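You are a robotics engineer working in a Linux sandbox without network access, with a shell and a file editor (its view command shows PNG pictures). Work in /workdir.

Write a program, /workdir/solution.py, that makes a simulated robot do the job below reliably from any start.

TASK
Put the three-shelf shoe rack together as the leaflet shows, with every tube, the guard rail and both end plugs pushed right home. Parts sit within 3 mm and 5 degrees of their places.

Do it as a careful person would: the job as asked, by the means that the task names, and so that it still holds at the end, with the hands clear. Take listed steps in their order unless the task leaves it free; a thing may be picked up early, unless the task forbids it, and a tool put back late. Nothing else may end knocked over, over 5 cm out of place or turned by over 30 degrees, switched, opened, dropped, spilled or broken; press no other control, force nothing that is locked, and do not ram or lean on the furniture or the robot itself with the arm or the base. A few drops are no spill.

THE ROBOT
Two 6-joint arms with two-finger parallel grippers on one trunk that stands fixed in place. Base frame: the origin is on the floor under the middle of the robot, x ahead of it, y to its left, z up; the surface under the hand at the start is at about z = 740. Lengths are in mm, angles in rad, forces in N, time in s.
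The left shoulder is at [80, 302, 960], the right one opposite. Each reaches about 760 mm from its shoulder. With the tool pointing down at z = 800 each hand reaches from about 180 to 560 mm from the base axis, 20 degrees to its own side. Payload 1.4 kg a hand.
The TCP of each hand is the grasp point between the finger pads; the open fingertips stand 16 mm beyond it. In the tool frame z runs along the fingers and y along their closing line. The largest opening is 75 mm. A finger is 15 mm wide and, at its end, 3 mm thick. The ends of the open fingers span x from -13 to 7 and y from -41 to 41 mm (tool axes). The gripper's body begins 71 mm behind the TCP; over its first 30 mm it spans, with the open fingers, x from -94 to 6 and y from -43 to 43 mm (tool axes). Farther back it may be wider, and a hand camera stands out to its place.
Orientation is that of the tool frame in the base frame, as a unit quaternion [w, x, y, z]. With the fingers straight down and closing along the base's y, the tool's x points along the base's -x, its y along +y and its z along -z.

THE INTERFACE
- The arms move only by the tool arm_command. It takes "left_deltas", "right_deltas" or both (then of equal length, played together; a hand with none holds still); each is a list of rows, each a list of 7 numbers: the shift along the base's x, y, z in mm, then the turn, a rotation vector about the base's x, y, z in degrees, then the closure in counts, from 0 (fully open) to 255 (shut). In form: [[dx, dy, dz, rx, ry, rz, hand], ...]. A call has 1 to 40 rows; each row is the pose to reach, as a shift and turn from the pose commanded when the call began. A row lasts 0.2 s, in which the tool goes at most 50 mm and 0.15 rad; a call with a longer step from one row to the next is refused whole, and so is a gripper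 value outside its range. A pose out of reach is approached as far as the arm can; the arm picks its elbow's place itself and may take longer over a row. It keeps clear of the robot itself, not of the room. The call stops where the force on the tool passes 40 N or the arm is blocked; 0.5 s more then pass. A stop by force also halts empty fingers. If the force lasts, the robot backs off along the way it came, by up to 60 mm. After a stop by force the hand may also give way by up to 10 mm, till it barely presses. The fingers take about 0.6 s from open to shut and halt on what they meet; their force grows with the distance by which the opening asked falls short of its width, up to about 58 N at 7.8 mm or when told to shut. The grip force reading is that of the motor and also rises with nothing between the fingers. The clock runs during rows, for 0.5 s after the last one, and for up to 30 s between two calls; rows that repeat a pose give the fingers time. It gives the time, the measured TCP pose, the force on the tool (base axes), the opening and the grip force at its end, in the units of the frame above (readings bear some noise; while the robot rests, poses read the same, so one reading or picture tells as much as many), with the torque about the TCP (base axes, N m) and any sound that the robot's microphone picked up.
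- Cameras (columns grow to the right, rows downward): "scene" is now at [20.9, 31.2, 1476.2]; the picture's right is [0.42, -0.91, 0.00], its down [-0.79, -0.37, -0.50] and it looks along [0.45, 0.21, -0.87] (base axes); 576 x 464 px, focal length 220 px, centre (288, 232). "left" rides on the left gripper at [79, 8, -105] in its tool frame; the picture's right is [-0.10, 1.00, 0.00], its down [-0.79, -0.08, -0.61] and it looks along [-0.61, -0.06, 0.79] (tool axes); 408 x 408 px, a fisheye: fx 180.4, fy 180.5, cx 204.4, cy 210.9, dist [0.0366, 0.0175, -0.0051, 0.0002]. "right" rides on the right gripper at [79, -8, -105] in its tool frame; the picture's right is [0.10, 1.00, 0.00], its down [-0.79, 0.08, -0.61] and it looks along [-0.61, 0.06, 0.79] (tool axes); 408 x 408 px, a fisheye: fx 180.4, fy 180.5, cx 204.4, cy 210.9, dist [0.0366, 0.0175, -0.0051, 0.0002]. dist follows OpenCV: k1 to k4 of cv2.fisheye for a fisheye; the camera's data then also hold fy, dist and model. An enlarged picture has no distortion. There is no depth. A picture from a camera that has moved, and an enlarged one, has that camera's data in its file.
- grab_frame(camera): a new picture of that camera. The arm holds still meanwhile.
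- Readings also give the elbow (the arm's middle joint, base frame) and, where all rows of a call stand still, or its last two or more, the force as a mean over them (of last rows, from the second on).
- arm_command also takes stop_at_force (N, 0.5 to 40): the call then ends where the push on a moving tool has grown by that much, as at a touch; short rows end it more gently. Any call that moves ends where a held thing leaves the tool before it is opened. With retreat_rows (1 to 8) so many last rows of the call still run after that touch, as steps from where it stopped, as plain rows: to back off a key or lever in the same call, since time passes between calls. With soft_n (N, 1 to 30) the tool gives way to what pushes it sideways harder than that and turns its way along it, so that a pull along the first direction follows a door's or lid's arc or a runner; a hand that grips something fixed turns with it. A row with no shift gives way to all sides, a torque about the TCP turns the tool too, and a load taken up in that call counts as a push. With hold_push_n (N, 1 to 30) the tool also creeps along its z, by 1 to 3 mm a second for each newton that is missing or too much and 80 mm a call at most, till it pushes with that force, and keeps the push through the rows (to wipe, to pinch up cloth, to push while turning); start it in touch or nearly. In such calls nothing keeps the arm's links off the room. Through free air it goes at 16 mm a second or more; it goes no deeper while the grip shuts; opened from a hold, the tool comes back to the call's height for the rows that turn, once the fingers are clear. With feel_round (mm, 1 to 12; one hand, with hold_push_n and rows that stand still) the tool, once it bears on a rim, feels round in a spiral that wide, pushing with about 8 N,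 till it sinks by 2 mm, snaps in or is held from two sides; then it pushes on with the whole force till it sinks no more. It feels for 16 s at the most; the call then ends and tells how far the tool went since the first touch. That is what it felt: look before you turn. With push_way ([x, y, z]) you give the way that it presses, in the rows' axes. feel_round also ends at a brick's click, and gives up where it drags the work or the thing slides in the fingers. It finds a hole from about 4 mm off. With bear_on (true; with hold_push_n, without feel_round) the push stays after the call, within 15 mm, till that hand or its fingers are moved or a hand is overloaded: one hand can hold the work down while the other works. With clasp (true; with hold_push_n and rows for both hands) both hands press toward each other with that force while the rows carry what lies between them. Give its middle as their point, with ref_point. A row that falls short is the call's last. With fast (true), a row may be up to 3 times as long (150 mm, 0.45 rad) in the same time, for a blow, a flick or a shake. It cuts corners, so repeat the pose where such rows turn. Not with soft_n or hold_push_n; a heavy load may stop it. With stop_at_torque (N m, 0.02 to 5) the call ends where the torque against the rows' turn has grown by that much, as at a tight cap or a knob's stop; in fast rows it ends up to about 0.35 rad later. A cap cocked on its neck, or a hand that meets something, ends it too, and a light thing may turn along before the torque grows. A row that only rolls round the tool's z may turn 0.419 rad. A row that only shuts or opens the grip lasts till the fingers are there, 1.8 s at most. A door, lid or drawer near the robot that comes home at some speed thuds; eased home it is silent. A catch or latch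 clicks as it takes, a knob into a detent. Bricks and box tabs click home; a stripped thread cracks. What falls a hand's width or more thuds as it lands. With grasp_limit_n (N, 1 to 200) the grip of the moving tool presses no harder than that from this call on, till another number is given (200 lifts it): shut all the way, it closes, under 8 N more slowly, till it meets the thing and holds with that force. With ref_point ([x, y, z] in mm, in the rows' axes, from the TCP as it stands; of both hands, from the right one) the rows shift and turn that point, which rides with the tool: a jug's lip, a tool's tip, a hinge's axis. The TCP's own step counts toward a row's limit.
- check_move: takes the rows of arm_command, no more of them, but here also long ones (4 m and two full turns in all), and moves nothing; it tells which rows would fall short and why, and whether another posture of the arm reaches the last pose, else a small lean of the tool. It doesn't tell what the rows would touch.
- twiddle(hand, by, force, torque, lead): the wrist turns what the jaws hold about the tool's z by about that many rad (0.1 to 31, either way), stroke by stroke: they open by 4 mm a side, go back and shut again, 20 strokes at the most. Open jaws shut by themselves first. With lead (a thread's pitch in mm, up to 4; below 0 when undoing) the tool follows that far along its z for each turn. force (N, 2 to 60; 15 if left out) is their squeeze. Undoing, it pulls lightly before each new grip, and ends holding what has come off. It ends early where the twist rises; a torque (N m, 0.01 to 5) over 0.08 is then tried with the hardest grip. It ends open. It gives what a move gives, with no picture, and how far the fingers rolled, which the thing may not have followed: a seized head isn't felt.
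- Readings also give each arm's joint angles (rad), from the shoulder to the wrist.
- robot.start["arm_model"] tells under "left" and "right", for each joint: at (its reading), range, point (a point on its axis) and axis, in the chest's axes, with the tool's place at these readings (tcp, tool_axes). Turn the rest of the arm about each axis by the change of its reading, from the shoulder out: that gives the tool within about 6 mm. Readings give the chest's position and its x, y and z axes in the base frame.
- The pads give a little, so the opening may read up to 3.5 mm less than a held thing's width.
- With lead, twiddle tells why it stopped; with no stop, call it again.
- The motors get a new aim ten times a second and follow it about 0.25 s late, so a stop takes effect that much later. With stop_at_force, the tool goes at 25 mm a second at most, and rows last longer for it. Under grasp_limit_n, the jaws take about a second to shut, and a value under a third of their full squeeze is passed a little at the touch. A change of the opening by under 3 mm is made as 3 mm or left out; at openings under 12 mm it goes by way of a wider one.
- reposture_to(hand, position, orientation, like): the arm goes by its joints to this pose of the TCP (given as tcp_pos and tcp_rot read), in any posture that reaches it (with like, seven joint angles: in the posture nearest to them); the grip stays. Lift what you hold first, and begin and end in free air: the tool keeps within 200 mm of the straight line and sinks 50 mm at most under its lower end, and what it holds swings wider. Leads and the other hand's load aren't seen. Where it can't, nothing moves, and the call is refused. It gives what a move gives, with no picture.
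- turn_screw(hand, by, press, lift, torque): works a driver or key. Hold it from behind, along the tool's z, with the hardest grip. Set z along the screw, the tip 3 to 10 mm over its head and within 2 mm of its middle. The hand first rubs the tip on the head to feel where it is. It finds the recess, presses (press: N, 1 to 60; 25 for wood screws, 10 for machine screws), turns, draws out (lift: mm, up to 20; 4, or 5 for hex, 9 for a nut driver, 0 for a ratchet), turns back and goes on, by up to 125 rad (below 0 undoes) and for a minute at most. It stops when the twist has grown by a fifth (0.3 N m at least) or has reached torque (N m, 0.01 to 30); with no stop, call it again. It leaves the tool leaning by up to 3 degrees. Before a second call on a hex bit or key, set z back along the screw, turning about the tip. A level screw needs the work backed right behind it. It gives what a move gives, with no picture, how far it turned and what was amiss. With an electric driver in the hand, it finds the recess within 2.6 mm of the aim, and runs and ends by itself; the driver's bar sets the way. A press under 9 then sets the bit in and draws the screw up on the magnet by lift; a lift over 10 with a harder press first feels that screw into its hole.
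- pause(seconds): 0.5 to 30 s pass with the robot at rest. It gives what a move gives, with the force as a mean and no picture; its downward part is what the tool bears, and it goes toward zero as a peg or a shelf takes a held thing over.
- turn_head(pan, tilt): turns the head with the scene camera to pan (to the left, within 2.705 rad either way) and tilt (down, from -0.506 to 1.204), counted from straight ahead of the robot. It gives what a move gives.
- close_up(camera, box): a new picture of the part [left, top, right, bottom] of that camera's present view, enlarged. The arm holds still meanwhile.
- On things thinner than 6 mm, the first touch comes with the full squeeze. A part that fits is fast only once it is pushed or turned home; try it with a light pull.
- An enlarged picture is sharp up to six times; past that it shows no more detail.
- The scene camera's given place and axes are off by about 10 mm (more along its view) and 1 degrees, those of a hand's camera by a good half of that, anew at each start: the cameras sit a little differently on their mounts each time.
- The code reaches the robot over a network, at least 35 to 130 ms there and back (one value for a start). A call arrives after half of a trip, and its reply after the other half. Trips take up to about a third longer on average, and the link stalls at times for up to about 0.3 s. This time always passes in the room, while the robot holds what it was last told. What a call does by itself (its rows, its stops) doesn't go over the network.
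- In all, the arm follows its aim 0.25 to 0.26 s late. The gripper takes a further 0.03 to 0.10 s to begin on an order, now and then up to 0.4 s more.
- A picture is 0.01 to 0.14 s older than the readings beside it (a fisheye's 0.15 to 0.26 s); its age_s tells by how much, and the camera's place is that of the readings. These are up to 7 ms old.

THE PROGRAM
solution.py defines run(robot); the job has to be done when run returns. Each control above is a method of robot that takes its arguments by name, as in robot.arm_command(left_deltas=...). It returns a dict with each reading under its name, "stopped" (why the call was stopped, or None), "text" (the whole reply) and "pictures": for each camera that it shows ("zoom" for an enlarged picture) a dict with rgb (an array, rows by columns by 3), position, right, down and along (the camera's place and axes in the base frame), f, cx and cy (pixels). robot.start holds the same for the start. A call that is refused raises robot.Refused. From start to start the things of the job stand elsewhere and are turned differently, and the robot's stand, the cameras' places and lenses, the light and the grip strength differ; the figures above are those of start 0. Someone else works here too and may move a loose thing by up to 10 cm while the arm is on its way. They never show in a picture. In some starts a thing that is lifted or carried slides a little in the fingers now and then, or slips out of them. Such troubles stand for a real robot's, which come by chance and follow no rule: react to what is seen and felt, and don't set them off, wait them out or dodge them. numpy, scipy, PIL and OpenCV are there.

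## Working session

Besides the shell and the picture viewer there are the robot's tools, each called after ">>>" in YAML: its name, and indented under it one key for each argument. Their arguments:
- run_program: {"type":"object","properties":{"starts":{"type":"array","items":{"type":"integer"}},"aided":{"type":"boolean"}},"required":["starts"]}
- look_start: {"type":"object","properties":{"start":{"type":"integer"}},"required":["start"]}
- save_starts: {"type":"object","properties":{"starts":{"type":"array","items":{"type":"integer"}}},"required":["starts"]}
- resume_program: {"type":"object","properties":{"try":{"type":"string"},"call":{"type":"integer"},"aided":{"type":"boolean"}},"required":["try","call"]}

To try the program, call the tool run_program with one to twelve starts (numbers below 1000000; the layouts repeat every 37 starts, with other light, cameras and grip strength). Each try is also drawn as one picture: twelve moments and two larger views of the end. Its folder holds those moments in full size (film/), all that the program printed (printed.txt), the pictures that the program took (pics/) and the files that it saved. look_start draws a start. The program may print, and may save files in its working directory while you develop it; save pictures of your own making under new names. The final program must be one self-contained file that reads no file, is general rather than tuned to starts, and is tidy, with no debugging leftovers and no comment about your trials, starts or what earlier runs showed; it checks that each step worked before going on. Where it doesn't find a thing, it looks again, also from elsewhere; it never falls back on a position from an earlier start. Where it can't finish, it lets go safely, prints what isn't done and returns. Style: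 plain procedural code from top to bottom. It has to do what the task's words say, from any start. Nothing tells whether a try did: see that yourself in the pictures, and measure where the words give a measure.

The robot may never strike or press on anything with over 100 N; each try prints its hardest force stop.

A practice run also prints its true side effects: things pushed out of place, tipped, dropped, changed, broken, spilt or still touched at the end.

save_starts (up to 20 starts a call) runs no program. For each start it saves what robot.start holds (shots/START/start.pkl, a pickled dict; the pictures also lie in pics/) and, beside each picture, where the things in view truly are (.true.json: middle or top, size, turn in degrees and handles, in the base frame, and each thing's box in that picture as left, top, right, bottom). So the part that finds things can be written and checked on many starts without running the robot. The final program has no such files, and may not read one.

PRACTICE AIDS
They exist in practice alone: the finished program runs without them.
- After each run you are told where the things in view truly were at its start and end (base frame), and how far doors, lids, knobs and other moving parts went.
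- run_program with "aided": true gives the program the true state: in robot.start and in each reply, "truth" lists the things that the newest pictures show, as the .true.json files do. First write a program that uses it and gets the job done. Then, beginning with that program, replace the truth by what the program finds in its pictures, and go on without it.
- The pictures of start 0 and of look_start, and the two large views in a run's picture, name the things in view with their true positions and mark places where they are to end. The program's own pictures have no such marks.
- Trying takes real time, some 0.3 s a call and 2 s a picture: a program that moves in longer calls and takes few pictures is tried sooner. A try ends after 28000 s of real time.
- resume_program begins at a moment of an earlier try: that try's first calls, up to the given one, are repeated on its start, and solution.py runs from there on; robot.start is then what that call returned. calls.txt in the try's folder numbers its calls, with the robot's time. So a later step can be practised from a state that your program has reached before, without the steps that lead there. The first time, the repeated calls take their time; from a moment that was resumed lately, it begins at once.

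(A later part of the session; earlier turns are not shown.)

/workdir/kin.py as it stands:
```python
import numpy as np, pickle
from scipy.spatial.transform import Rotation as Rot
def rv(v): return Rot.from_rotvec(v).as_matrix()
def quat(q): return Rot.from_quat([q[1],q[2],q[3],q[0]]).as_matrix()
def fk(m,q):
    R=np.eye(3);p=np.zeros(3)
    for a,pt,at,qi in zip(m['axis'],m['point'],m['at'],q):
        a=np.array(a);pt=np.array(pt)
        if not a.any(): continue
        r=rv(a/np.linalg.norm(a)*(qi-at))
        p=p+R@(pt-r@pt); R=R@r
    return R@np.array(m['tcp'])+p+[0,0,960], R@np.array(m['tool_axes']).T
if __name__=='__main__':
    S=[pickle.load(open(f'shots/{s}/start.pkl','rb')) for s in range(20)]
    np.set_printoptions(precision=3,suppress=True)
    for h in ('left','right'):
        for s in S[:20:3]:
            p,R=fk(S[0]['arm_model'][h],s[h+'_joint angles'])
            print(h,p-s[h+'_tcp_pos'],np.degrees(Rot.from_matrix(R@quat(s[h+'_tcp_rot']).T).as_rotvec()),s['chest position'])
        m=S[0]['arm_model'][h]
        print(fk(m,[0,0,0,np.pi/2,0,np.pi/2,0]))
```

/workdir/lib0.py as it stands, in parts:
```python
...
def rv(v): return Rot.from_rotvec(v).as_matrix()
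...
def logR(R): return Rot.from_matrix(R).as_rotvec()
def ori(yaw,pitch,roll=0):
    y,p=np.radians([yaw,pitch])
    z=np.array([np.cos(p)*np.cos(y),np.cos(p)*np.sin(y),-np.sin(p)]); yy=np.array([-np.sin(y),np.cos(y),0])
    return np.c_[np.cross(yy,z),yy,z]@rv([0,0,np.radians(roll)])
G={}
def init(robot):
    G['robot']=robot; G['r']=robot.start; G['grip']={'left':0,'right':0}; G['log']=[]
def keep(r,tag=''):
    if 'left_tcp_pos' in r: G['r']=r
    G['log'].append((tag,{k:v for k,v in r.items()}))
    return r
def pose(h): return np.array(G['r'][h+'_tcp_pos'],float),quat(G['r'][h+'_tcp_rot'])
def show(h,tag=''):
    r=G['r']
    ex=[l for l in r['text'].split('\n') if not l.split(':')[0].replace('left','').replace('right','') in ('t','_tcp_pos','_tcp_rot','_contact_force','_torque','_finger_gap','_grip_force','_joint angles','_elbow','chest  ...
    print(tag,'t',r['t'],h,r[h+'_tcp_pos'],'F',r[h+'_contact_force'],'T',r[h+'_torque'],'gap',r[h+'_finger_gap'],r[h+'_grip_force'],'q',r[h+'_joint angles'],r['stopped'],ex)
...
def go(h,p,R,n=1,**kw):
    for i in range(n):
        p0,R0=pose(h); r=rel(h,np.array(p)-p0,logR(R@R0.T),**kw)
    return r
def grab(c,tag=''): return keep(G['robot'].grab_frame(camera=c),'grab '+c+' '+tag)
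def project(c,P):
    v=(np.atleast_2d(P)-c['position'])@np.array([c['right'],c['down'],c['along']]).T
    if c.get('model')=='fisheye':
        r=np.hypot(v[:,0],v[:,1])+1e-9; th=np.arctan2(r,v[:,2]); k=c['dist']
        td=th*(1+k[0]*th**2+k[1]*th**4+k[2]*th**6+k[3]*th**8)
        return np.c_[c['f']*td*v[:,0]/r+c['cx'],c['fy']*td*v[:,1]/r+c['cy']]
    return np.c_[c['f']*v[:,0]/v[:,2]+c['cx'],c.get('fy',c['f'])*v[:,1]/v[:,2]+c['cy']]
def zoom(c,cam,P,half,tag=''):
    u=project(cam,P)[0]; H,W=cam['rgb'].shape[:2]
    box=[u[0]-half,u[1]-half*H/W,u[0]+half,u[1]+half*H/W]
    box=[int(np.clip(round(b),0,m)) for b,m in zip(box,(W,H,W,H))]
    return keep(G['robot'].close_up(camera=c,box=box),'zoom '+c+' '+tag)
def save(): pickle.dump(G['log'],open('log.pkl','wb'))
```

View /workdir/tmp/a.png

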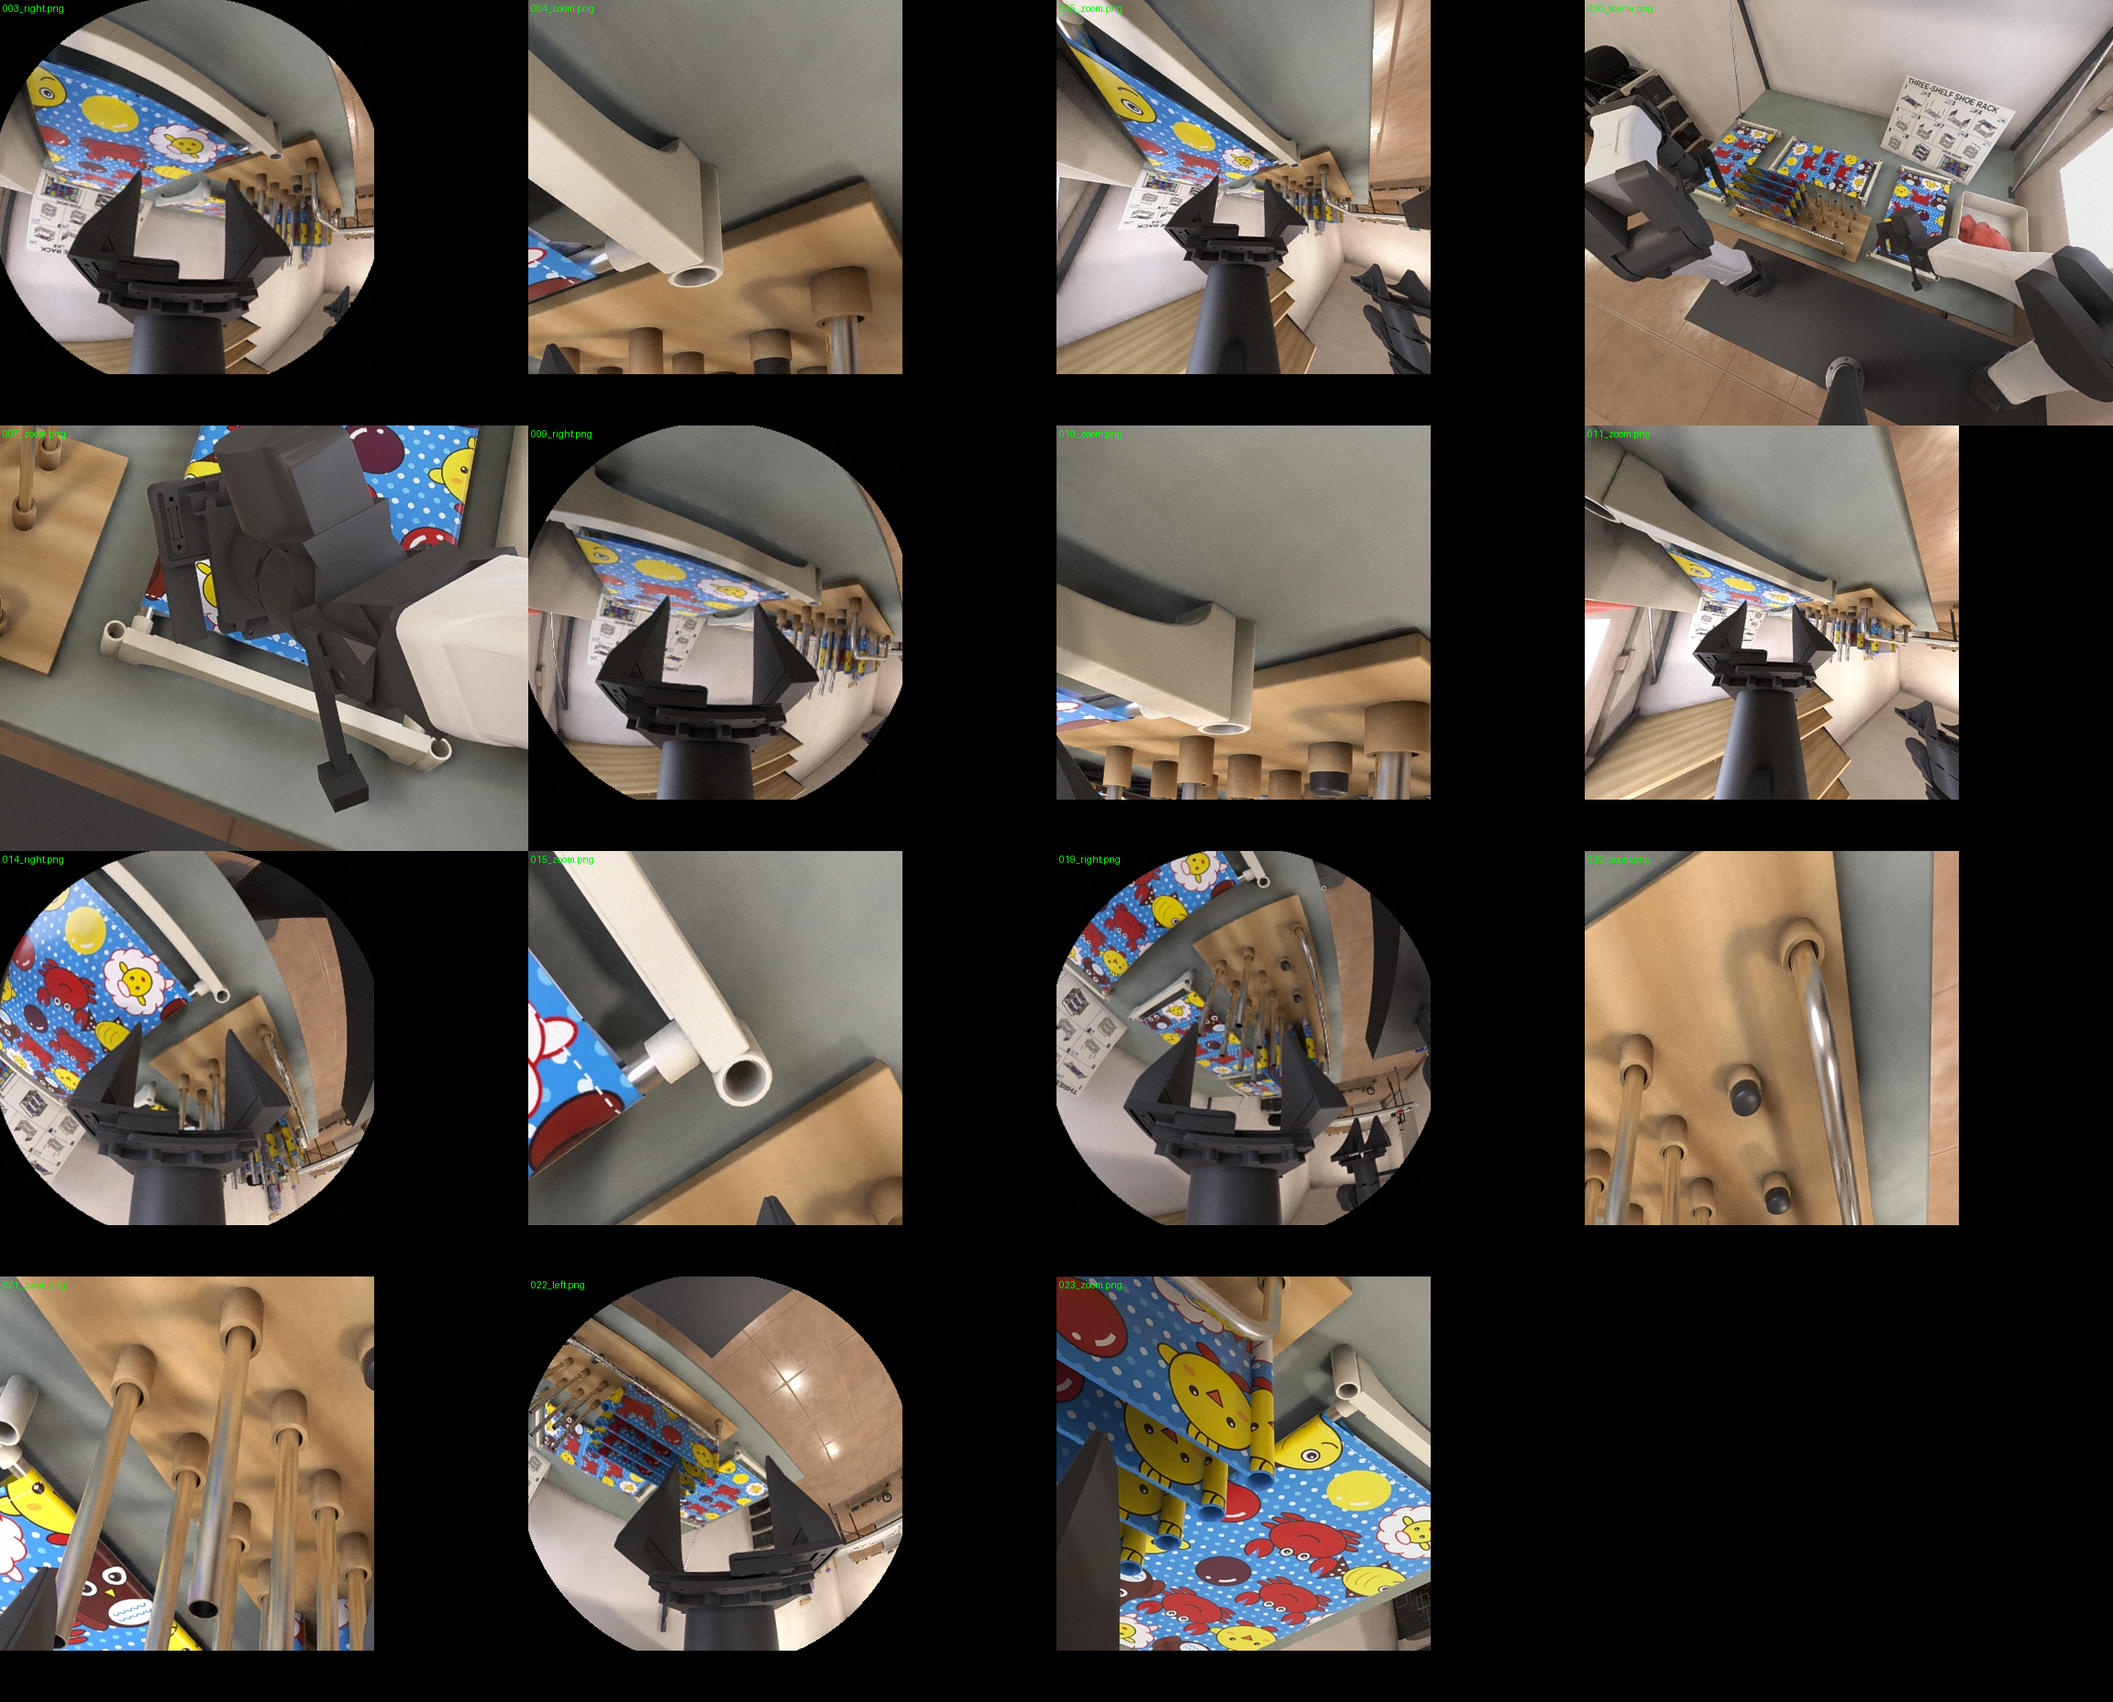

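```bash
cd /workdir; cat > e2.py <<'E'
def chk(h,poses):
    p0,R0=pose(h)
    rows=[[*map(float,np.array(p)-p0),*map(float,np.degrees(logR(R@R0.T))),0] for p,R in poses]
    return G['robot'].check_move(**{h+'_deltas':rows})
def run(robot):
    init(robot)
    go('right',[250,-300,1000],ori(0,80))
    go('left',[450,300,1000],ori(0,45)); show('left')
    first=True
    for az in (-30,0,30):
      for z in (780,900,1050):
        for ph in (0,20,30,45,60,90):
            rs=list(range(480,100,-20))
            c,s=np.cos(np.radians(az)),np.sin(np.radians(az))
            r=chk('left',[([60+r*c,300+r*s,z],ori(az,ph)) for r in rs])
            if first: print(r); first=False
            print(az,z,ph,r['text'][:260].replace('\n',' | '))
E
cat lib0.py e2.py > solution.py
```

```text
(no output)
```

>>> run_program:
  starts: [1]

```text
start 1: the program ran to its end; ended at 8 s after 56 calls; force stops 0; side effects: none; picture: runs/005_start1/film.png
truly, at the start (base frame, mm): printed rack shelf middle [595.0, 340.0, 759.0], turned -90.0 degrees; printed rack shelf middle [500.0, 750.0, 759.0], turned 0.0 degrees; printed rack shelf middle [500.0, -70.0, 759.0], turned 0.0 degrees; upright rack tube middle [359.0, 294.0, 833.0], turned -90.0 degrees; upright rack tube middle [359.0, 243.0, 833.0], turned -90.0 degrees; upright rack tube middle [359.0, 191.0, 833.0], turned -90.0 degrees; upright rack tube middle [359.0, 138.0, 833.0], turned -90.0 degrees; upright rack tube middle [415.0, 294.0, 833.0], turned -90.0 degrees; upright rack tube middle [415.0, 242.0, 833.0], turned -90.0 degrees; upright rack tube middle [415.0, 191.0, 833.0], turned -90.0 degrees; upright rack tube middle [415.0, 138.0, 833.0], turned -90.0 degrees; stiff rack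 panel middle [309.0, 465.0, 812.0], turned -90.0 degrees; stiff rack panel middle [346.0, 465.0, 812.0], turned -90.0 degrees; stiff rack panel middle [383.0, 465.0, 812.0], turned -90.0 degrees; stiff rack panel middle [420.0, 465.0, 812.0], turned -90.0 degrees; rack end plug middle [309.0, 260.0, 766.0], turned -90.0 degrees
truly, at the end (base frame, mm): printed rack shelf middle [595.0, 340.0, 759.0], turned -90.0 degrees; printed rack shelf middle [500.0, 750.0, 759.0], turned 0.0 degrees; printed rack shelf middle [500.0, -70.0, 759.0], turned 0.0 degrees; upright rack tube middle [359.0, 294.0, 833.0], turned -90.0 degrees; upright rack tube middle [359.0, 243.0, 833.0], turned -90.0 degrees; upright rack tube middle [359.0, 191.0, 833.0], turned -90.0 degrees; upright rack tube middle [359.0, 138.0, 833.0], turned -90.0 degrees; upright rack tube middle [415.0, 294.0, 833.0], turned -90.0 degrees; upright rack tube middle [415.0, 242.0, 833.0], turned -90.0 degrees; upright rack tube middle [415.0, 191.0, 833.0], turned -90.0 degrees; upright rack tube middle [415.0, 138.0, 833.0], turned -90.0 degrees; stiff rack panel middle [309.0, 465.0, 812.0], turned -90.0 degrees; stiff rack panel middle [346.0, 465.0, 812.0], turned -90.0 degrees; stiff rack panel middle [383.0, 465.0, 812.0], turned -90.0 degrees; stiff rack panel middle [420.0, 465.0, 812.0], turned -90.0 degrees; rack end plug middle [309.0, 260.0, 766.0], turned -90.0 degrees
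ow 12, 13, 14, 15, 16, 17, 18, 19 (row 12: the arm would meet the robot's body; short by 21.0 mm and 0.0 rad; no clear posture reaches the last pose from here)
30 780 90 left hand would fall short: row 18, 19 (row 18: the arm would meet the robot's body; short by 22.0 mm and 0.0 rad; no clear posture reaches the last pose from here)
30 900 0 left hand would fall short: row 3, 4, 5, 6, 7, 8, 9, 10, 11, 12, 13, 14, 15, 16, 17, 18, 19 (row 3: joint 4 at its end (1 is at the shoulder); short by 21.0 mm and 0.0 rad; no clear posture reaches the last pose from here)
30 900 20 left hand would fall short: row 11, 12, 13, 14, 15, 16, 17, 18, 19 (row 11: the arm would meet the robot's body; short by 4.0 mm and 0.0 rad; no clear posture reaches the last pose from here)
30 900 30 left hand would fall short: row 15, 16, 17, 18, 19 (row 15: the arm would meet the robot's body; short by 18.0 mm and 0.0 rad; no clear posture reaches the last pose from here)
30 900 45 left hand would fall short: row 14, 15, 16, 17, 18, 19 (row 14: the arm would meet the robot's body; short by 4.0 mm and 0.0 rad; no clear posture reaches the last pose from here)
30 900 60 left hand would fall short: row 15, 16, 17, 18, 19 (row 15: the arm would meet the robot's body; short by 20.0 mm and 0.0 rad; no clear posture reaches the last pose from here)
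30 900 90 left hand would fall short: row 1, 2, 18, 19 (row 1: joint 4 at its end (1 is at the shoulder); short by 20.0 mm and 0.07 rad; no clear posture reaches the last pose from here; it does with the tool turned by [-0.14, 0.227, 0.0] rad about the base axes)
30 1050 0 left hand would fall short: row 15, 16, 17, 18, 19 (row 15: joint 2 at its end (1 is at the shoulder); short by 16.0 mm and 0.0 rad; no clear posture reaches the last pose from here; it does with the tool turned by [-0.262, 0.454, 0.0] rad about the base axes)
30 1050 20 left hand would fall short: row 16, 17, 18, 19 (row 16: the arm would meet the robot's body; short by 22.0 mm and 0.0 rad; no clear posture reaches the last pose from here; it does with the tool turned by [-0.14, 0.227, 0.0] rad about the base axes)
30 1050 30 every row is in reach
30 1050 45 every row is in reach
30 1050 60 every row is in reach
30 1050 90 left hand would fall short: row 1, 2, 3, 4, 5, 6, 7, 8, 9, 10, 11, 12, 13, 14, 15, 16, 17, 18, 19 (row 1: joint 4 at its end (1 is at the shoulder); short by 83.0 mm and 0.314 rad; no clear posture reaches the last pose from here; it does with the tool turned
```

```bash
cd /workdir; python3 - <<'E'
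import re
for l in open('runs/005_start1/printed.txt'):
    m=re.match(r'(-?\d+) (\d+) (\d+) (.*)',l)
    if not m: print(l[:500]); continue
    t=m.group(4); mm=re.search(r'short: row ([\d, ]+)\((.*?);',t)
    bad=[int(x) for x in mm.group(1).replace(',',' ').split()] if mm else []
    ok=[500-20*i for i in range(1,20) if i not in bad]
    print(m.group(1),m.group(2),m.group(3),(max(ok),min(ok)) if ok else None, mm.group(2)[:30] if mm else '', end=' || ' if m.group(3)!='90' else '\n')
E
```

```text
 t 4.7 left [449.8, 300.9, 998.8] F [2.6, -0.2, 2.3] T [0.06, 0.11, 0.03] gap 75.0 0.0 q [-0.005, -0.073, 0.0, 1.976, 0.459, 1.564, -0.005] None []

{'stopped': None, 'text': 'left hand would fall short: row 1, 2, 3, 4, 5, 6, 7, 8, 9, 10, 11, 12, 13, 14, 15, 16, 17, 18, 19 (row 1: joint 4 at its end (1 is at the shoulder); short by 67.0 mm and 0.209 rad; no clear posture reaches the last pose from here)', 'left hand would fall short': 'row 1, 2, 3, 4, 5, 6, 7, 8, 9, 10, 11, 12, 13, 14, 15, 16, 17, 18, 19 (row 1: joint 4 at its end (1 is at the shoulder); short by 67.0 mm and 0.209 rad; no clear posture reaches the last pose from here)', 'pic
-30 780 0 None row 1: joint 4 at its end (1 i || -30 780 20 (480, 400) row 6: joint 4 at its end (1 i || -30 780 30 (480, 300) row 11: joint 3, 4 at its end  || -30 780 45 (480, 280) row 12: the arm would meet the || -30 780 60 (480, 280) row 12: the arm would meet the || -30 780 90 (480, 180) row 17: the arm would meet the
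-30 900 0 (480, 460) row 3: joint 4 at its end (1 i || -30 900 20 (480, 280) row 12: joint 3 at its end (1  || -30 900 30 (480, 220) row 15: the arm would meet the || -30 900 45 (480, 220) row 15: the arm would meet the || -30 900 60 (480, 220) row 15: the arm would meet the || -30 900 90 (440, 160) row 1: joint 4 at its end (1 i
-30 1050 0 (480, 220) row 15: joint 2 at its end (1  || -30 1050 20 (480, 200) row 16: the arm would meet the || -30 1050 30 (480, 120)  || -30 1050 45 (480, 120)  || -30 1050 60 (480, 120)  || -30 1050 90 None row 1: joint 4 at its end (1 i
0 780 0 None row 1: joint 4 at its end (1 i || 0 780 20 (480, 400) row 6: joint 4 at its end (1 i || 0 780 30 (480, 300) row 11: joint 3, 4 at its end  || 0 780 45 (480, 280) row 12: the arm would meet the || 0 780 60 (480, 260) row 13: the arm would meet the || 0 780 90 (480, 140) row 19: the arm would meet the
0 900 0 (480, 460) row 3: joint 4 at its end (1 i || 0 900 20 (480, 280) row 12: joint 3 at its end (1  || 0 900 30 (480, 220) row 15: the arm would meet the || 0 900 45 (480, 240) row 14: the arm would meet the || 0 900 60 (480, 220) row 15: the arm would meet the || 0 900 90 (440, 160) row 1: joint 4 at its end (1 i
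0 1050 0 (480, 220) row 15: joint 2 at its end (1  || 0 1050 20 (480, 200) row 16: the arm would meet the || 0 1050 30 (480, 120)  || 0 1050 45 (480, 120)  || 0 1050 60 (480, 120)  || 0 1050 90 None row 1: joint 4 at its end (1 i
30 780 0 None row 1: joint 4 at its end (1 i || 30 780 20 (480, 400) row 6: joint 4 at its end (1 i || 30 780 30 (480, 300) row 11: joint 3, 4 at its end  || 30 780 45 (480, 300) row 11: the arm would meet the || 30 780 60 (480, 280) row 12: the arm would meet the || 30 780 90 (480, 160) row 18: the arm would meet the
30 900 0 (480, 460) row 3: joint 4 at its end (1 i || 30 900 20 (480, 300) row 11: the arm would meet the || 30 900 30 (480, 220) row 15: the arm would meet the || 30 900 45 (480, 240) row 14: the arm would meet the || 30 900 60 (480, 220) row 15: the arm would meet the || 30 900 90 (440, 160) row 1: joint 4 at its end (1 i
30 1050 0 (480, 220) row 15: joint 2 at its end (1  || 30 1050 20 (480, 200) row 16: the arm would meet the || 30 1050 30 (480, 120)  || 30 1050 45 (480, 120)  || 30 1050 60 (480, 120)  || 30 1050 90 None row 1: joint 4 at its end (1 i
```

```bash
cd /workdir; cat >> kin.py <<'E'
E
cat >> lib0.py <<'E'
def fkq(h,q):
    m=G['robot'].start['arm_model'][h] if 'robot' in G else G['model'][h]
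    R=np.eye(3);p=np.zeros(3)
    for a,pt,at,qi in zip(m['axis'],m['point'],m['at'],q):
        a=np.array(a);pt=np.array(pt)
        if not a.any(): continue
        r=rv(a/np.linalg.norm(a)*(qi-at))
        p=p+R@(pt-r@pt); R=R@r
    return R@np.array(m['tcp'])+p+[0,0,960], R@np.array(m['tool_axes']).T
def ik(h,p,R,q0=None):
    from scipy.optimize import least_squares
    m=G['robot'].start['arm_model'][h] if 'robot' in G else G['model'][h]
    I=[0,1,3,4,5,6]; rg=np.array(m['range'])[I]
    az=np.arctan2(p[1]-(300 if h=='left' else -300),p[0]-60)
    x0=np.array([-az if h=='left' else az,0.2,1.7,0.5,1.57,0]) if q0 is None else np.array(q0)[I]
    def f(x):
        a,b=fkq(h,np.insert(x,2,0)); return np.r_[a-p,200*logR(b@R.T)]
    s=least_squares(f,np.clip(x0,rg[:,0]+.01,rg[:,1]-.01),bounds=(rg[:,0],rg[:,1]))
    return np.insert(s.x,2,0),np.linalg.norm(s.fun)
def goq(h,p,R,grip=None):
    q1,e=ik(h,np.array(p,float),R); q0=np.array(G['r'][h+'_joint angles'])
    if e>1: print('IK err',e,p); return False
    if grip is not None: G['grip'][h]=grip
    p0,R0=fkq(h,q0)
    for n in range(1,41):
        P=[fkq(h,q0+(q1-q0)*i/n) for i in range(n+1)]
        if all(np.linalg.norm(a[0]-b[0])<45 and np.linalg.norm(logR(a[1]@b[1].T))<0.135 for a,b in zip(P,P[1:])): break
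    rows=[[*map(float,a-p0),*map(float,np.degrees(logR(b@R0.T))),G['grip'][h]] for a,b in P[1:]]
    keep(G['robot'].arm_command(**{h+'_deltas':rows+[rows[-1]]}),'move'); return True
E
cat > e3.py <<'E'
def run(robot):
    init(robot)
    try:
        goq('right',[250,-400,1050],ori(-20,60))
        goq('left',[150,560,1050],ori(70,60))
        keep(robot.turn_head(pan=0.45,tilt=0.95))
        s=grab('scene')['pictures']['scene']
        T=[t for t in robot.start['truth']['things']] if isinstance(robot.start['truth'],dict) else robot.start['truth']
        print(robot.start['truth'])
        sh=[t for t in T if 'shelf' in t['name']]
        for t in sh:
            c=np.array(t['centre']); a=np.radians(t['yaw'])
            zoom('scene',s,c,95,'shelf')
            for u in (-212,212):
                for v in (-114,114):
                    zoom('scene',s,c+[u*np.cos(a)-v*np.sin(a),u*np.sin(a)+v*np.cos(a),19],48,'socket')
        dx=sh[0]['centre'][0]-595
        zoom('scene',s,[360+dx,465,820],48,'panels'); zoom('scene',s,[360+dx,220,820],48,'tubes')
        rng=np.random.default_rng(1)
        for h,n in (('left',36),('right',12)):
            k=0
            while k<n:
                az=rng.uniform(-50,55) if h=='left' else rng.uniform(5,40)
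                r=rng.uniform(300,640); z=rng.uniform(1010,1130); ph=rng.uniform(25,75)
                if r>560: z-=80
                p=[60+r*np.cos(np.radians(az)),(300 if h=='left' else -300)+r*np.sin(np.radians(az)),z]
                R=ori(az+rng.uniform(-40,40),ph,rng.uniform(-30,30))
                if ik(h,np.array(p),R)[1]>0.5: continue
                k+=1
                goq(h,p,R); keep(robot.pause(seconds=0.5)); show(h)
                c=grab(h)['pictures'][h]
                keep(robot.close_up(camera=h,box=[74,30,334,290]),'zoom '+h)
            if h=='left': goq('left',[150,560,1050],ori(70,60))
    finally: save()
E
cat lib0.py e3.py > solution.py
```

```text
(no output)
```

>>> run_program:
  starts: [1,7,8]
  aided: true

```text
start 1: the program ran to its end; ended at 198 s after 214 calls; force stops 0; side effects: none; picture: runs/006_start1/film.png
truly, at the start (base frame, mm): printed rack shelf middle [595.0, 340.0, 759.0], turned -90.0 degrees; printed rack shelf middle [500.0, 750.0, 759.0], turned 0.0 degrees; printed rack shelf middle [500.0, -70.0, 759.0], turned 0.0 degrees; upright rack tube middle [359.0, 294.0, 833.0], turned -90.0 degrees; upright rack tube middle [359.0, 243.0, 833.0], turned -90.0 degrees; upright rack tube middle [359.0, 191.0, 833.0], turned -90.0 degrees; upright rack tube middle [359.0, 138.0, 833.0], turned -90.0 degrees; upright rack tube middle [415.0, 294.0, 833.0], turned -90.0 degrees; upright rack tube middle [415.0, 242.0, 833.0], turned -90.0 degrees; upright rack tube middle [415.0, 191.0, 833.0], turned -90.0 degrees; upright rack tube middle [415.0, 138.0, 833.0], turned -90.0 degrees; stiff rack panel middle [309.0, 465.0, 812.0], turned -90.0 degrees; stiff rack panel middle [346.0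, 465.0, 812.0], turned -90.0 degrees; stiff rack panel middle [383.0, 465.0, 812.0], turned -90.0 degrees; stiff rack panel middle [420.0, 465.0, 812.0], turned -90.0 degrees; rack end plug middle [309.0, 260.0, 766.0], turned -90.0 degrees
truly, at the end (base frame, mm): printed rack shelf middle [595.0, 340.0, 759.0], turned -90.0 degrees; printed rack shelf middle [500.0, 750.0, 759.0], turned 0.0 degrees; printed rack shelf middle [500.0, -70.0, 759.0], turned 0.0 degrees; upright rack tube middle [359.0, 294.0, 833.0], turned -90.0 degrees; upright rack tube middle [359.0, 243.0, 833.0], turned -90.0 degrees; upright rack tube middle [359.0, 191.0, 833.0], turned -90.0 degrees; upright rack tube middle [359.0, 138.0, 833.0], turned -90.0 degrees; upright rack tube middle [415.0, 294.0, 833.0], turned -90.0 degrees; upright rack tube middle [415.0, 242.0, 833.0], turned -90.0 degrees; upright rack tube middle [415.0, 191.0, 833.0], turned -90.0 degrees; upright rack tube middle [415.0, 138.0, 833.0], turned -90.0 degrees; stiff rack panel middle [309.0, 465.0, 812.0], turned -90.0 degrees; stiff rack panel middle [346.0, 465.0, 812.0], turned -90.0 degrees; stiff rack panel middle [383.0, 465.0, 812.0], turned -90.0 degrees; stiff rack panel middle [420.0, 465.0, 812.0], turned -90.0 degrees; bent guard rail middle [271.0, 340.0, 792.0], turned -90.0 degrees
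-12.7, 1107.5] F [1.5, 0.7, 1.0] T [-0.01, 0.05, -0.01] gap 75.0 0.2 q [0.731, -0.007, 0.0, 1.674, 0.405, 1.758, 0.171] None ['left_mean force: [0.57, 0.75, 0.32]', 'right_mean force: [1.27, 0.82, 0.76]']
 t 167.9 right [404.0, -127.7, 1060.7] F [-1.6, -0.3, -2.3] T [0.03, 0.01, -0.02] gap 75.0 0.1 q [0.449, 0.393, 0.0, 1.016, 1.422, 1.503, -0.124] None ['left_mean force: [0.22, 0.29, 0.56]', 'right_mean force: [-1.74, -0.49, -1.34]']
 t 171.7 right [375.2, -260.0, 1035.4] F [1.0, 0.0, 1.4] T [-0.03, 0.03, -0.03] gap 75.0 0.1 q [-0.14, -0.407, 0.0, 2.183, 0.618, 0.824, -1.155] None ['left_mean force: [0.33, 0.46, 0.47]', 'right_mean force: [1.11, 0.03, 0.54]']
 t 175.8 right [363.7, -203.3, 1084.8] F [-0.1, 0.3, -0.8] T [-0.01, -0.01, 0.0] gap 75.0 0.1 q [0.689, -0.33, 0.0, 1.998, 0.642, 2.402, 0.147] None ['left_mean force: [0.23, 0.68, 0.55]', 'right_mean force: [-0.13, -0.86, -0.47]']
 t 179.0 right [540.7, -175.0, 1109.3] F [-2.5, -0.9, -1.3] T [0.02, -0.06, 0.03] gap 75.0 0.1 q [0.3, 0.288, 0.0, 1.208, 0.768, 1.848, 0.56] None ['left_mean force: [0.49, 0.68, 0.43]', 'right_mean force: [-2.0, -0.93, -1.6]']
 t 181.9 right [355.9, -122.3, 1104.3] F [1.1, 0.2, -0.3] T [-0.01, -0.02, 0.04] gap 75.0 0.0 q [0.559, 0.213, 0.0, 1.075, 1.492, 1.751, 0.569] None ['left_mean force: [0.29, 0.91, 0.41]', 'right_mean force: [0.73, 0.28, 0.17]']
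 t 184.7 right [432.2, -220.5, 1070.2] F [1.0, 1.4, -0.1] T [-0.04, 0.01, 0.01] gap 75.0 0.0 q [0.211, 0.005, 0.0, 1.557, 0.909, 1.592, 0.07] None ['left_mean force: [0.49, 0.32, 0.41]', 'right_mean force: [1.16, 0.59, 1.06]']
 t 187.7 right [516.8, -211.3, 1056.1] F [-2.0, -0.3, -0.8] T [0.0, 0.0, -0.03] gap 75.0 0.1 q [0.239, 0.393, 0.0, 1.126, 1.026, 1.59, -0.443] None ['left_mean force: [0.43, 0.21, 0.53]', 'right_mean force: [-1.86, -0.72, -1.16]']
 t 190.6 right [324.5, -121.5, 1107.6] F [-0.3, -0.1, 1.0] T [-0.03, 0.02, -0.01] gap 75.0 0.0 q [0.52, 0.138, 0.0, 1.154, 1.51, 1.314, -0.45] None ['left_mean force: [0.37, 0.15, 0.43]', 'right_mean force: [-0.02, -0.17, -0.49]']
 t 194.4 right [499.4, -215.6, 1064.2] F [-1.2, 0.5, -0.7] T [0.0, 0.0, -0.04] gap 75.0 0.0 q [0.192, 0.358, 0.0, 1.122, 1.086, 1.66, 0.318] None ['left_mean force: [0.38, 0.44, 0.29]', 'right_mean force: [-1.58, -0.41, -0.52]']
 t 197.3 right [473.2, -212.6, 1073.1] F [0.6, 0.4, -0.4] T [0.03, 0.0, 0.0] gap 75.0 0.0 q [0.283, 0.105, 0.0, 1.478, 0.897, 1.967, 0.948] None ['left_mean force: [0.1, 0.62, 0.31]', 'right_mean force: [1.01, 0.03, 0.55]']

start 7: the program ran to its end; ended at 214 s after 214 calls; force stops 0; side effects: none; picture: runs/006_start7/film.png
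truly, at the start (base frame, mm): printed rack shelf middle [645.0, 340.0, 759.0], turned -90.0 degrees; printed rack shelf middle [550.0, 750.0, 759.0], turned 0.0 degrees; printed rack shelf middle [550.0, -70.0, 759.0], turned 0.0 degrees; upright rack tube middle [409.0, 294.0, 833.0], turned -90.0 degrees; upright rack tube middle [409.0, 243.0, 833.0], turned -90.0 degrees; upright rack tube middle [409.0, 191.0, 833.0], turned -90.0 degrees; upright rack tube middle [409.0, 138.0, 833.0], turned -90.0 degrees; upright rack tube middle [465.0, 294.0, 833.0], turned -90.0 degrees; upright rack tube middle [465.0, 242.0, 833.0], turned -90.0 degrees; upright rack tube middle [465.0, 191.0, 833.0], turned -90.0 degrees; upright rack tube middle [465.0, 138.0, 833.0], turned -90.0 degrees; stiff rack panel middle [359.0, 465.0, 812.0], turned -90.0 degrees; stiff rack panel middle [396.0, 465.0, 812.0], turned -90.0 degrees; stiff rack panel middle [433.0, 465.0, 812.0], turned -90.0 degrees; stiff rack panel middle [470.0, 465.0, 812.0], turned -90.0 degrees; rack end plug middle [359.0, 260.0, 766.0], turned -90.0 degrees
truly, at the end (base frame, mm): printed rack shelf middle [645.0, 340.0, 759.0], turned -90.0 degrees; printed rack shelf middle [550.0, 750.0, 759.0], turned 0.0 degrees; printed rack shelf middle [550.0, -70.0, 759.0], turned 0.0 degrees; upright rack tube middle [409.0, 294.0, 833.0], turned -90.0 degrees; upright rack tube middle [409.0, 243.0, 833.0], turned -90.0 degrees; upright rack tube middle [409.0, 191.0, 833.0], turned -90.0 degrees; upright rack tube middle [409.0, 138.0, 833.0], turned -90.0 degrees; upright rack tube middle [465.0, 294.0, 833.0], turned -90.0 degrees; upright rack tube middle [465.0, 242.0, 833.0], turned -90.0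 degrees; upright rack tube middle [465.0, 191.0, 833.0], turned -90.0 degrees; upright rack tube middle [465.0, 138.0, 833.0], turned -90.0 degrees; stiff rack panel middle [359.0, 465.0, 812.0], turned -90.0 degrees; stiff rack panel middle [396.0, 465.0, 812.0], turned -90.0 degrees; stiff rack panel middle [433.0, 465.0, 812.0], turned -90.0 degrees; stiff rack panel middle [470.0, 465.0, 812.0], turned -90.0 degrees; bent guard rail middle [321.0, 340.0, 792.0], turned -90.0 degrees
 [417.9, -13.1, 1105.9] F [1.2, 1.0, 1.0] T [-0.03, 0.05, 0.0] gap 75.0 0.0 q [0.726, 0.0, 0.0, 1.672, 0.4, 1.752, 0.164] None ['left_mean force: [0.2, 0.78, 0.98]', 'right_mean force: [1.32, 0.74, 0.96]']
 t 181.2 right [402.3, -128.9, 1061.5] F [-1.0, -0.2, -1.6] T [-0.03, -0.01, -0.02] gap 75.0 0.0 q [0.45, 0.38, 0.0, 1.028, 1.419, 1.508, -0.122] None ['left_mean force: [0.21, 0.6, 0.53]', 'right_mean force: [-1.87, -0.35, -1.45]']
 t 185.3 right [374.3, -260.5, 1032.7] F [0.8, 0.8, 1.7] T [0.01, 0.03, 0.0] gap 75.0 0.2 q [-0.143, -0.408, 0.0, 2.196, 0.611, 0.819, -1.157] None ['left_mean force: [0.34, 0.71, 0.6]', 'right_mean force: [1.17, 0.15, 0.68]']
 t 189.7 right [364.7, -203.3, 1088.7] F [-0.6, -2.0, -0.9] T [-0.04, 0.04, -0.01] gap 75.0 0.0 q [0.688, -0.323, 0.0, 1.977, 0.656, 2.4, 0.141] None ['left_mean force: [0.13, 0.65, 0.33]', 'right_mean force: [-0.48, -1.02, -0.65]']
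 t 193.2 right [539.4, -176.4, 1108.2] F [-1.7, -0.4, -1.8] T [-0.03, -0.02, 0.03] gap 75.0 0.0 q [0.298, 0.286, 0.0, 1.211, 0.771, 1.847, 0.564] None ['left_mean force: [0.05, 0.51, 0.48]', 'right_mean force: [-2.01, -0.97, -1.68]']
 t 196.5 right [355.4, -121.6, 1103.9] F [0.3, 0.3, -0.5] T [0.0, -0.03, 0.02] gap 75.0 0.0 q [0.564, 0.215, 0.0, 1.073, 1.494, 1.754, 0.571] None ['left_mean force: [0.04, 0.56, 0.53]', 'right_mean force: [0.24, -0.01, -0.59]']
 t 199.5 right [432.8, -220.9, 1069.2] F [1.0, 0.7, 1.6] T [0.01, 0.05, -0.03] gap 75.0 0.1 q [0.209, 0.003, 0.0, 1.566, 0.901, 1.592, 0.07] None ['left_mean force: [0.39, 0.85, 0.29]', 'right_mean force: [1.17, 0.28, 0.63]']
 t 202.9 right [516.5, -210.6, 1057.8] F [-1.1, -1.0, -1.3] T [0.04, -0.04, 0.02] gap 75.0 0.1 q [0.241, 0.393, 0.0, 1.119, 1.031, 1.59, -0.442] None ['left_mean force: [-0.06, 0.46, 0.6]', 'right_mean force: [-1.17, -0.2, -0.37]']
 t 206.2 right [327.0, -123.9, 1108.5] F [1.6, 0.5, 1.6] T [-0.01, -0.01, -0.01] gap 75.0 0.1 q [0.508, 0.15, 0.0, 1.133, 1.525, 1.312, -0.463] None ['left_mean force: [0.33, 0.19, 0.36]', 'right_mean force: [1.29, 0.4, 1.3]']
 t 210.4 right [497.8, -214.2, 1064.5] F [-0.8, 0.1, -0.6] T [0.0, -0.01, 0.02] gap 75.0 0.1 q [0.195, 0.351, 0.0, 1.131, 1.08, 1.66, 0.318] None ['left_mean force: [0.44, 0.53, 0.36]', 'right_mean force: [-1.1, -0.01, -0.56]']
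 t 213.7 right [472.8, -212.1, 1071.7] F [0.9, 0.8, 1.8] T [0.01, 0.03, 0.01] gap 75.0 0.1 q [0.281, 0.106, 0.0, 1.48, 0.901, 1.963, 0.955] None ['left_mean force: [0.05, 0.17, 0.33]', 'right_mean force: [1.66, 0.41, 1.01]']

start 8: the program ran to its end; ended at 214 s after 214 calls; force stops 0; side effects: none; picture: runs/006_start8/film.png
truly, at the start (base frame, mm): printed rack shelf middle [501.0, 358.0, 759.0], turned -88.0 degrees; printed rack shelf middle [400.0, 750.0, 759.0], turned 0.0 degrees; printed rack shelf middle [410.0, -70.0, 759.0], turned 0.0 degrees; upright rack tube middle [261.0, 304.0, 833.0], turned -91.0 degrees; upright rack tube middle [260.0, 252.0, 833.0], turned -91.0 degrees; upright rack tube middle [260.0, 200.0, 833.0], turned -91.0 degrees; upright rack tube middle [259.0, 148.0, 833.0], turned -91.0 degrees; upright rack tube middle [317.0, 303.0, 833.0], turned -91.0 degrees; upright rack tube middle [316.0, 251.0, 833.0], turned -91.0 degrees; upright rack tube middle [316.0, 200.0, 833.0], turned -91.0 degrees; upright rack tube middle [315.0, 147.0, 833.0], turned -91.0 degrees; stiff rack panel middle [213.0, 475.0, 812.0], turned -91.0 degrees; stiff rack panel middle [250.0, 476.0, 812.0], turned -91.0 degrees; stiff rack panel middle [287.0, 474.0, 812.0], turned -91.0 degrees; stiff rack panel middle [324.0, 474.0, 812.0], turned -91.0 degrees; rack end plug middle [210.0, 270.0, 766.0], turned -91.0 degrees
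truly, at the end (base frame, mm): printed rack shelf middle [501.0, 358.0, 759.0], turned -88.0 degrees; printed rack shelf middle [400.0, 750.0, 759.0], turned 0.0 degrees; printed rack shelf middle [410.0, -70.0, 759.0], turned 0.0 degrees; upright rack tube middle [261.0, 304.0, 833.0], turned -91.0 degrees; upright rack tube middle [260.0, 252.0, 833.0], turned -91.0 degrees; upright rack tube middle [260.0, 200.0, 833.0], turned -91.0 degrees; upright rack tube middle [259.0, 148.0, 833.0], turned -91.0 degrees; upright rack tube middle [317.0, 303.0, 833.0], turned -91.0 degrees; upright rack tube middle [316.0, 251.0, 833.0], turned -91.0 degrees; upright rack tube middle [316.0, 200.0, 833.0], turned -91.0 degrees; upright rack tube middle [315.0, 147.0, 833.0], turned -91.0 degrees; stiff rack panel middle [213.0, 475.0, 812.0], turned -91.0 degrees; stiff rack panel middle [250.0, 476.0, 812.0], turned -91.0 degrees; stiff rack panel middle [287.0, 474.0, 812.0], turned -91.0 degrees; stiff rack panel middle [324.0, 474.0, 812.0], turned -91.0 degrees; rack end plug middle [210.0, 270.0, 766.0], turned -91.0 degrees
.1, 1.2] T [0.02, 0.02, 0.03] gap 75.1 0.1 q [0.731, -0.007, 0.0, 1.677, 0.396, 1.759, 0.166] None ['left_mean force: [0.22, 0.51, 0.53]', 'right_mean force: [0.95, 0.48, 0.71]']
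 t 180.9 right [401.1, -127.2, 1060.1] F [-1.5, -0.9, -2.3] T [-0.02, -0.04, -0.02] gap 75.1 0.1 q [0.454, 0.375, 0.0, 1.044, 1.408, 1.506, -0.122] None ['left_mean force: [0.32, 0.67, 0.52]', 'right_mean force: [-1.52, -0.47, -1.14]']
 t 185.0 right [376.6, -259.4, 1035.0] F [0.8, 0.2, -0.1] T [-0.02, 0.01, -0.02] gap 75.1 0.0 q [-0.134, -0.401, 0.0, 2.182, 0.613, 0.829, -1.154] None ['left_mean force: [0.14, 0.76, 0.72]', 'right_mean force: [1.17, 0.34, 0.76]']
 t 189.4 right [363.1, -204.3, 1085.0] F [-0.5, -1.3, -0.6] T [0.03, 0.01, 0.06] gap 75.1 0.0 q [0.689, -0.335, 0.0, 2.002, 0.641, 2.403, 0.15] None ['left_mean force: [0.62, 0.78, 0.59]', 'right_mean force: [-0.57, -1.76, -1.42]']
 t 192.9 right [540.6, -175.3, 1109.3] F [-1.8, -0.6, -1.2] T [-0.04, 0.0, -0.04] gap 75.1 0.0 q [0.298, 0.288, 0.0, 1.208, 0.768, 1.843, 0.562] None ['left_mean force: [0.29, 0.35, 0.41]', 'right_mean force: [-1.93, -0.51, -1.49]']
 t 196.2 right [353.0, -121.7, 1107.1] F [-0.7, -0.9, -1.4] T [-0.02, -0.03, 0.01] gap 75.1 0.1 q [0.567, 0.208, 0.0, 1.07, 1.501, 1.754, 0.574] None ['left_mean force: [0.22, 0.67, 0.07]', 'right_mean force: [-1.55, -1.46, -2.18]']
 t 199.4 right [437.1, -221.2, 1069.3] F [1.0, 0.3, 0.4] T [0.0, 0.01, -0.02] gap 75.1 0.0 q [0.208, 0.021, 0.0, 1.546, 0.902, 1.593, 0.068] None ['left_mean force: [0.41, 0.39, 0.39]', 'right_mean force: [0.94, 0.34, 0.9]']
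 t 202.7 right [514.8, -211.0, 1054.6] F [-1.7, -1.3, -1.9] T [-0.02, -0.02, -0.01] gap 75.1 0.2 q [0.241, 0.389, 0.0, 1.134, 1.025, 1.593, -0.436] None ['left_mean force: [0.18, 0.36, 0.24]', 'right_mean force: [-1.92, -0.82, -1.64]']
 t 206.0 right [320.9, -125.4, 1110.9] F [-0.6, -1.0, -0.4] T [0.01, -0.01, -0.01] gap 75.1 0.0 q [0.517, 0.126, 0.0, 1.152, 1.525, 1.316, -0.461] None ['left_mean force: [0.17, 0.43, 0.21]', 'right_mean force: [-0.64, -0.74, -1.22]']
 t 210.2 right [502.4, -211.6, 1063.8] F [-0.8, -0.3, -0.2] T [0.02, 0.01, 0.02] gap 75.1 0.0 q [0.199, 0.367, 0.0, 1.117, 1.075, 1.662, 0.321] None ['left_mean force: [0.28, 0.29, 0.14]', 'right_mean force: [-1.11, -0.21, -0.46]']
 t 213.5 right [473.3, -213.0, 1072.5] F [1.4, 0.7, 1.5] T [-0.01, 0.06, 0.01] gap 75.1 0.0 q [0.281, 0.112, 0.0, 1.471, 0.908, 1.965, 0.956] None ['left_mean force: [0.14, 0.4, -0.02]', 'right_mean force: [1.73, -0.1, 1.13]']
```

```bash
cd /workdir; ls runs; du -sh runs; df -h . | tail -1
```

```text
002_start1
003_start0
004_start1
005_start1
006_start1
006_start7
006_start8
321M	runs
/dev/vda        252G  1.7G   80G   3% /
```

```bash
cd /workdir; cat > off.py <<'E'
exec(open('/workdir/lib0.py').read())
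from PIL import Image
from scipy.optimize import least_squares
G['model']=pickle.load(open('/workdir/shots/0/start.pkl','rb'))['arm_model']
def load(run): return pickle.load(open(f'/workdir/runs/{run}/log.pkl','rb'))
def pic(e): return list(e[1]['pictures'].values())[0]
def sample(c,P,img=None):
    sh=P.shape[:-1]; u=project(c,P.reshape(-1,3)).reshape(*sh,2).astype(np.float32)-0.5
    return cv2.remap(c['rgb'] if img is None else img,u[...,0],u[...,1],cv2.INTER_CUBIC)
def plane(o,a,b,na,nb,s):
    i,j=np.meshgrid((np.arange(na)-(na-1)/2)*s,(np.arange(nb)-(nb-1)/2)*s)
    return np.array(o,float)+i[...,None]*np.array(a)+j[...,None]*np.array(b)
def tile(ims,cols,out='/workdir/tmp/a.png'):
    h=max(i.shape[0] for i in ims);w=max(i.shape[1] for i in ims)
    M=np.zeros((h*((len(ims)+cols-1)//cols),w*cols,3),np.uint8)
    for k,i in enumerate(ims):
        if i.ndim==2: i=np.dstack([i]*3)
        M[k//cols*h:k//cols*h+i.shape[0],k%cols*w:k%cols*w+i.shape[1]]=np.clip(i,0,255)
    Image.fromarray(M).save(out)
E
python3 - <<'E'
exec(open('/workdir/off.py').read())
ims=[]
for run,dx in (('006_start1',0),('006_start7',50)):
    L=load(run)
    s=[pic(e) for e in L if e[0].startswith('grab scene')][0]
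    top=sample(s,plane([560+dx,330,778],[0,-1,0],[-1,0,0],1000,520,1.6))
    for y in range(-400,1101,100): cv2.putText(top,str(y),(int(499.5-(y-330)/1.6),515),0,.35,(0,255,0))
    for x in range(200,1000,100): cv2.putText(top,str(x),(0,int(259.5-(x-560-dx)/1.6)),0,.35,(0,255,0))
    ims.append(top)
    Z=[pic(e) for e in L if e[0]=='zoom scene socket']
    k=0; t=[]
    for c,a in (([595+dx,340,778],-90),([500+dx,750,778],0),([500+dx,-70,778],0)):
        a=np.radians(a)
        for u in (-212,212):
            for v in (-114,114):
                t.append(sample(Z[k],plane(np.array(c)+[u*np.cos(a)-v*np.sin(a),u*np.sin(a)+v*np.cos(a),0],[0,-1,0],[-1,0,0],166,166,.5))); k+=1
    ims.append(np.vstack([np.hstack(t[:6]),np.hstack(t[6:])]))
tile(ims,2)
E
```

```text
(no output)
```

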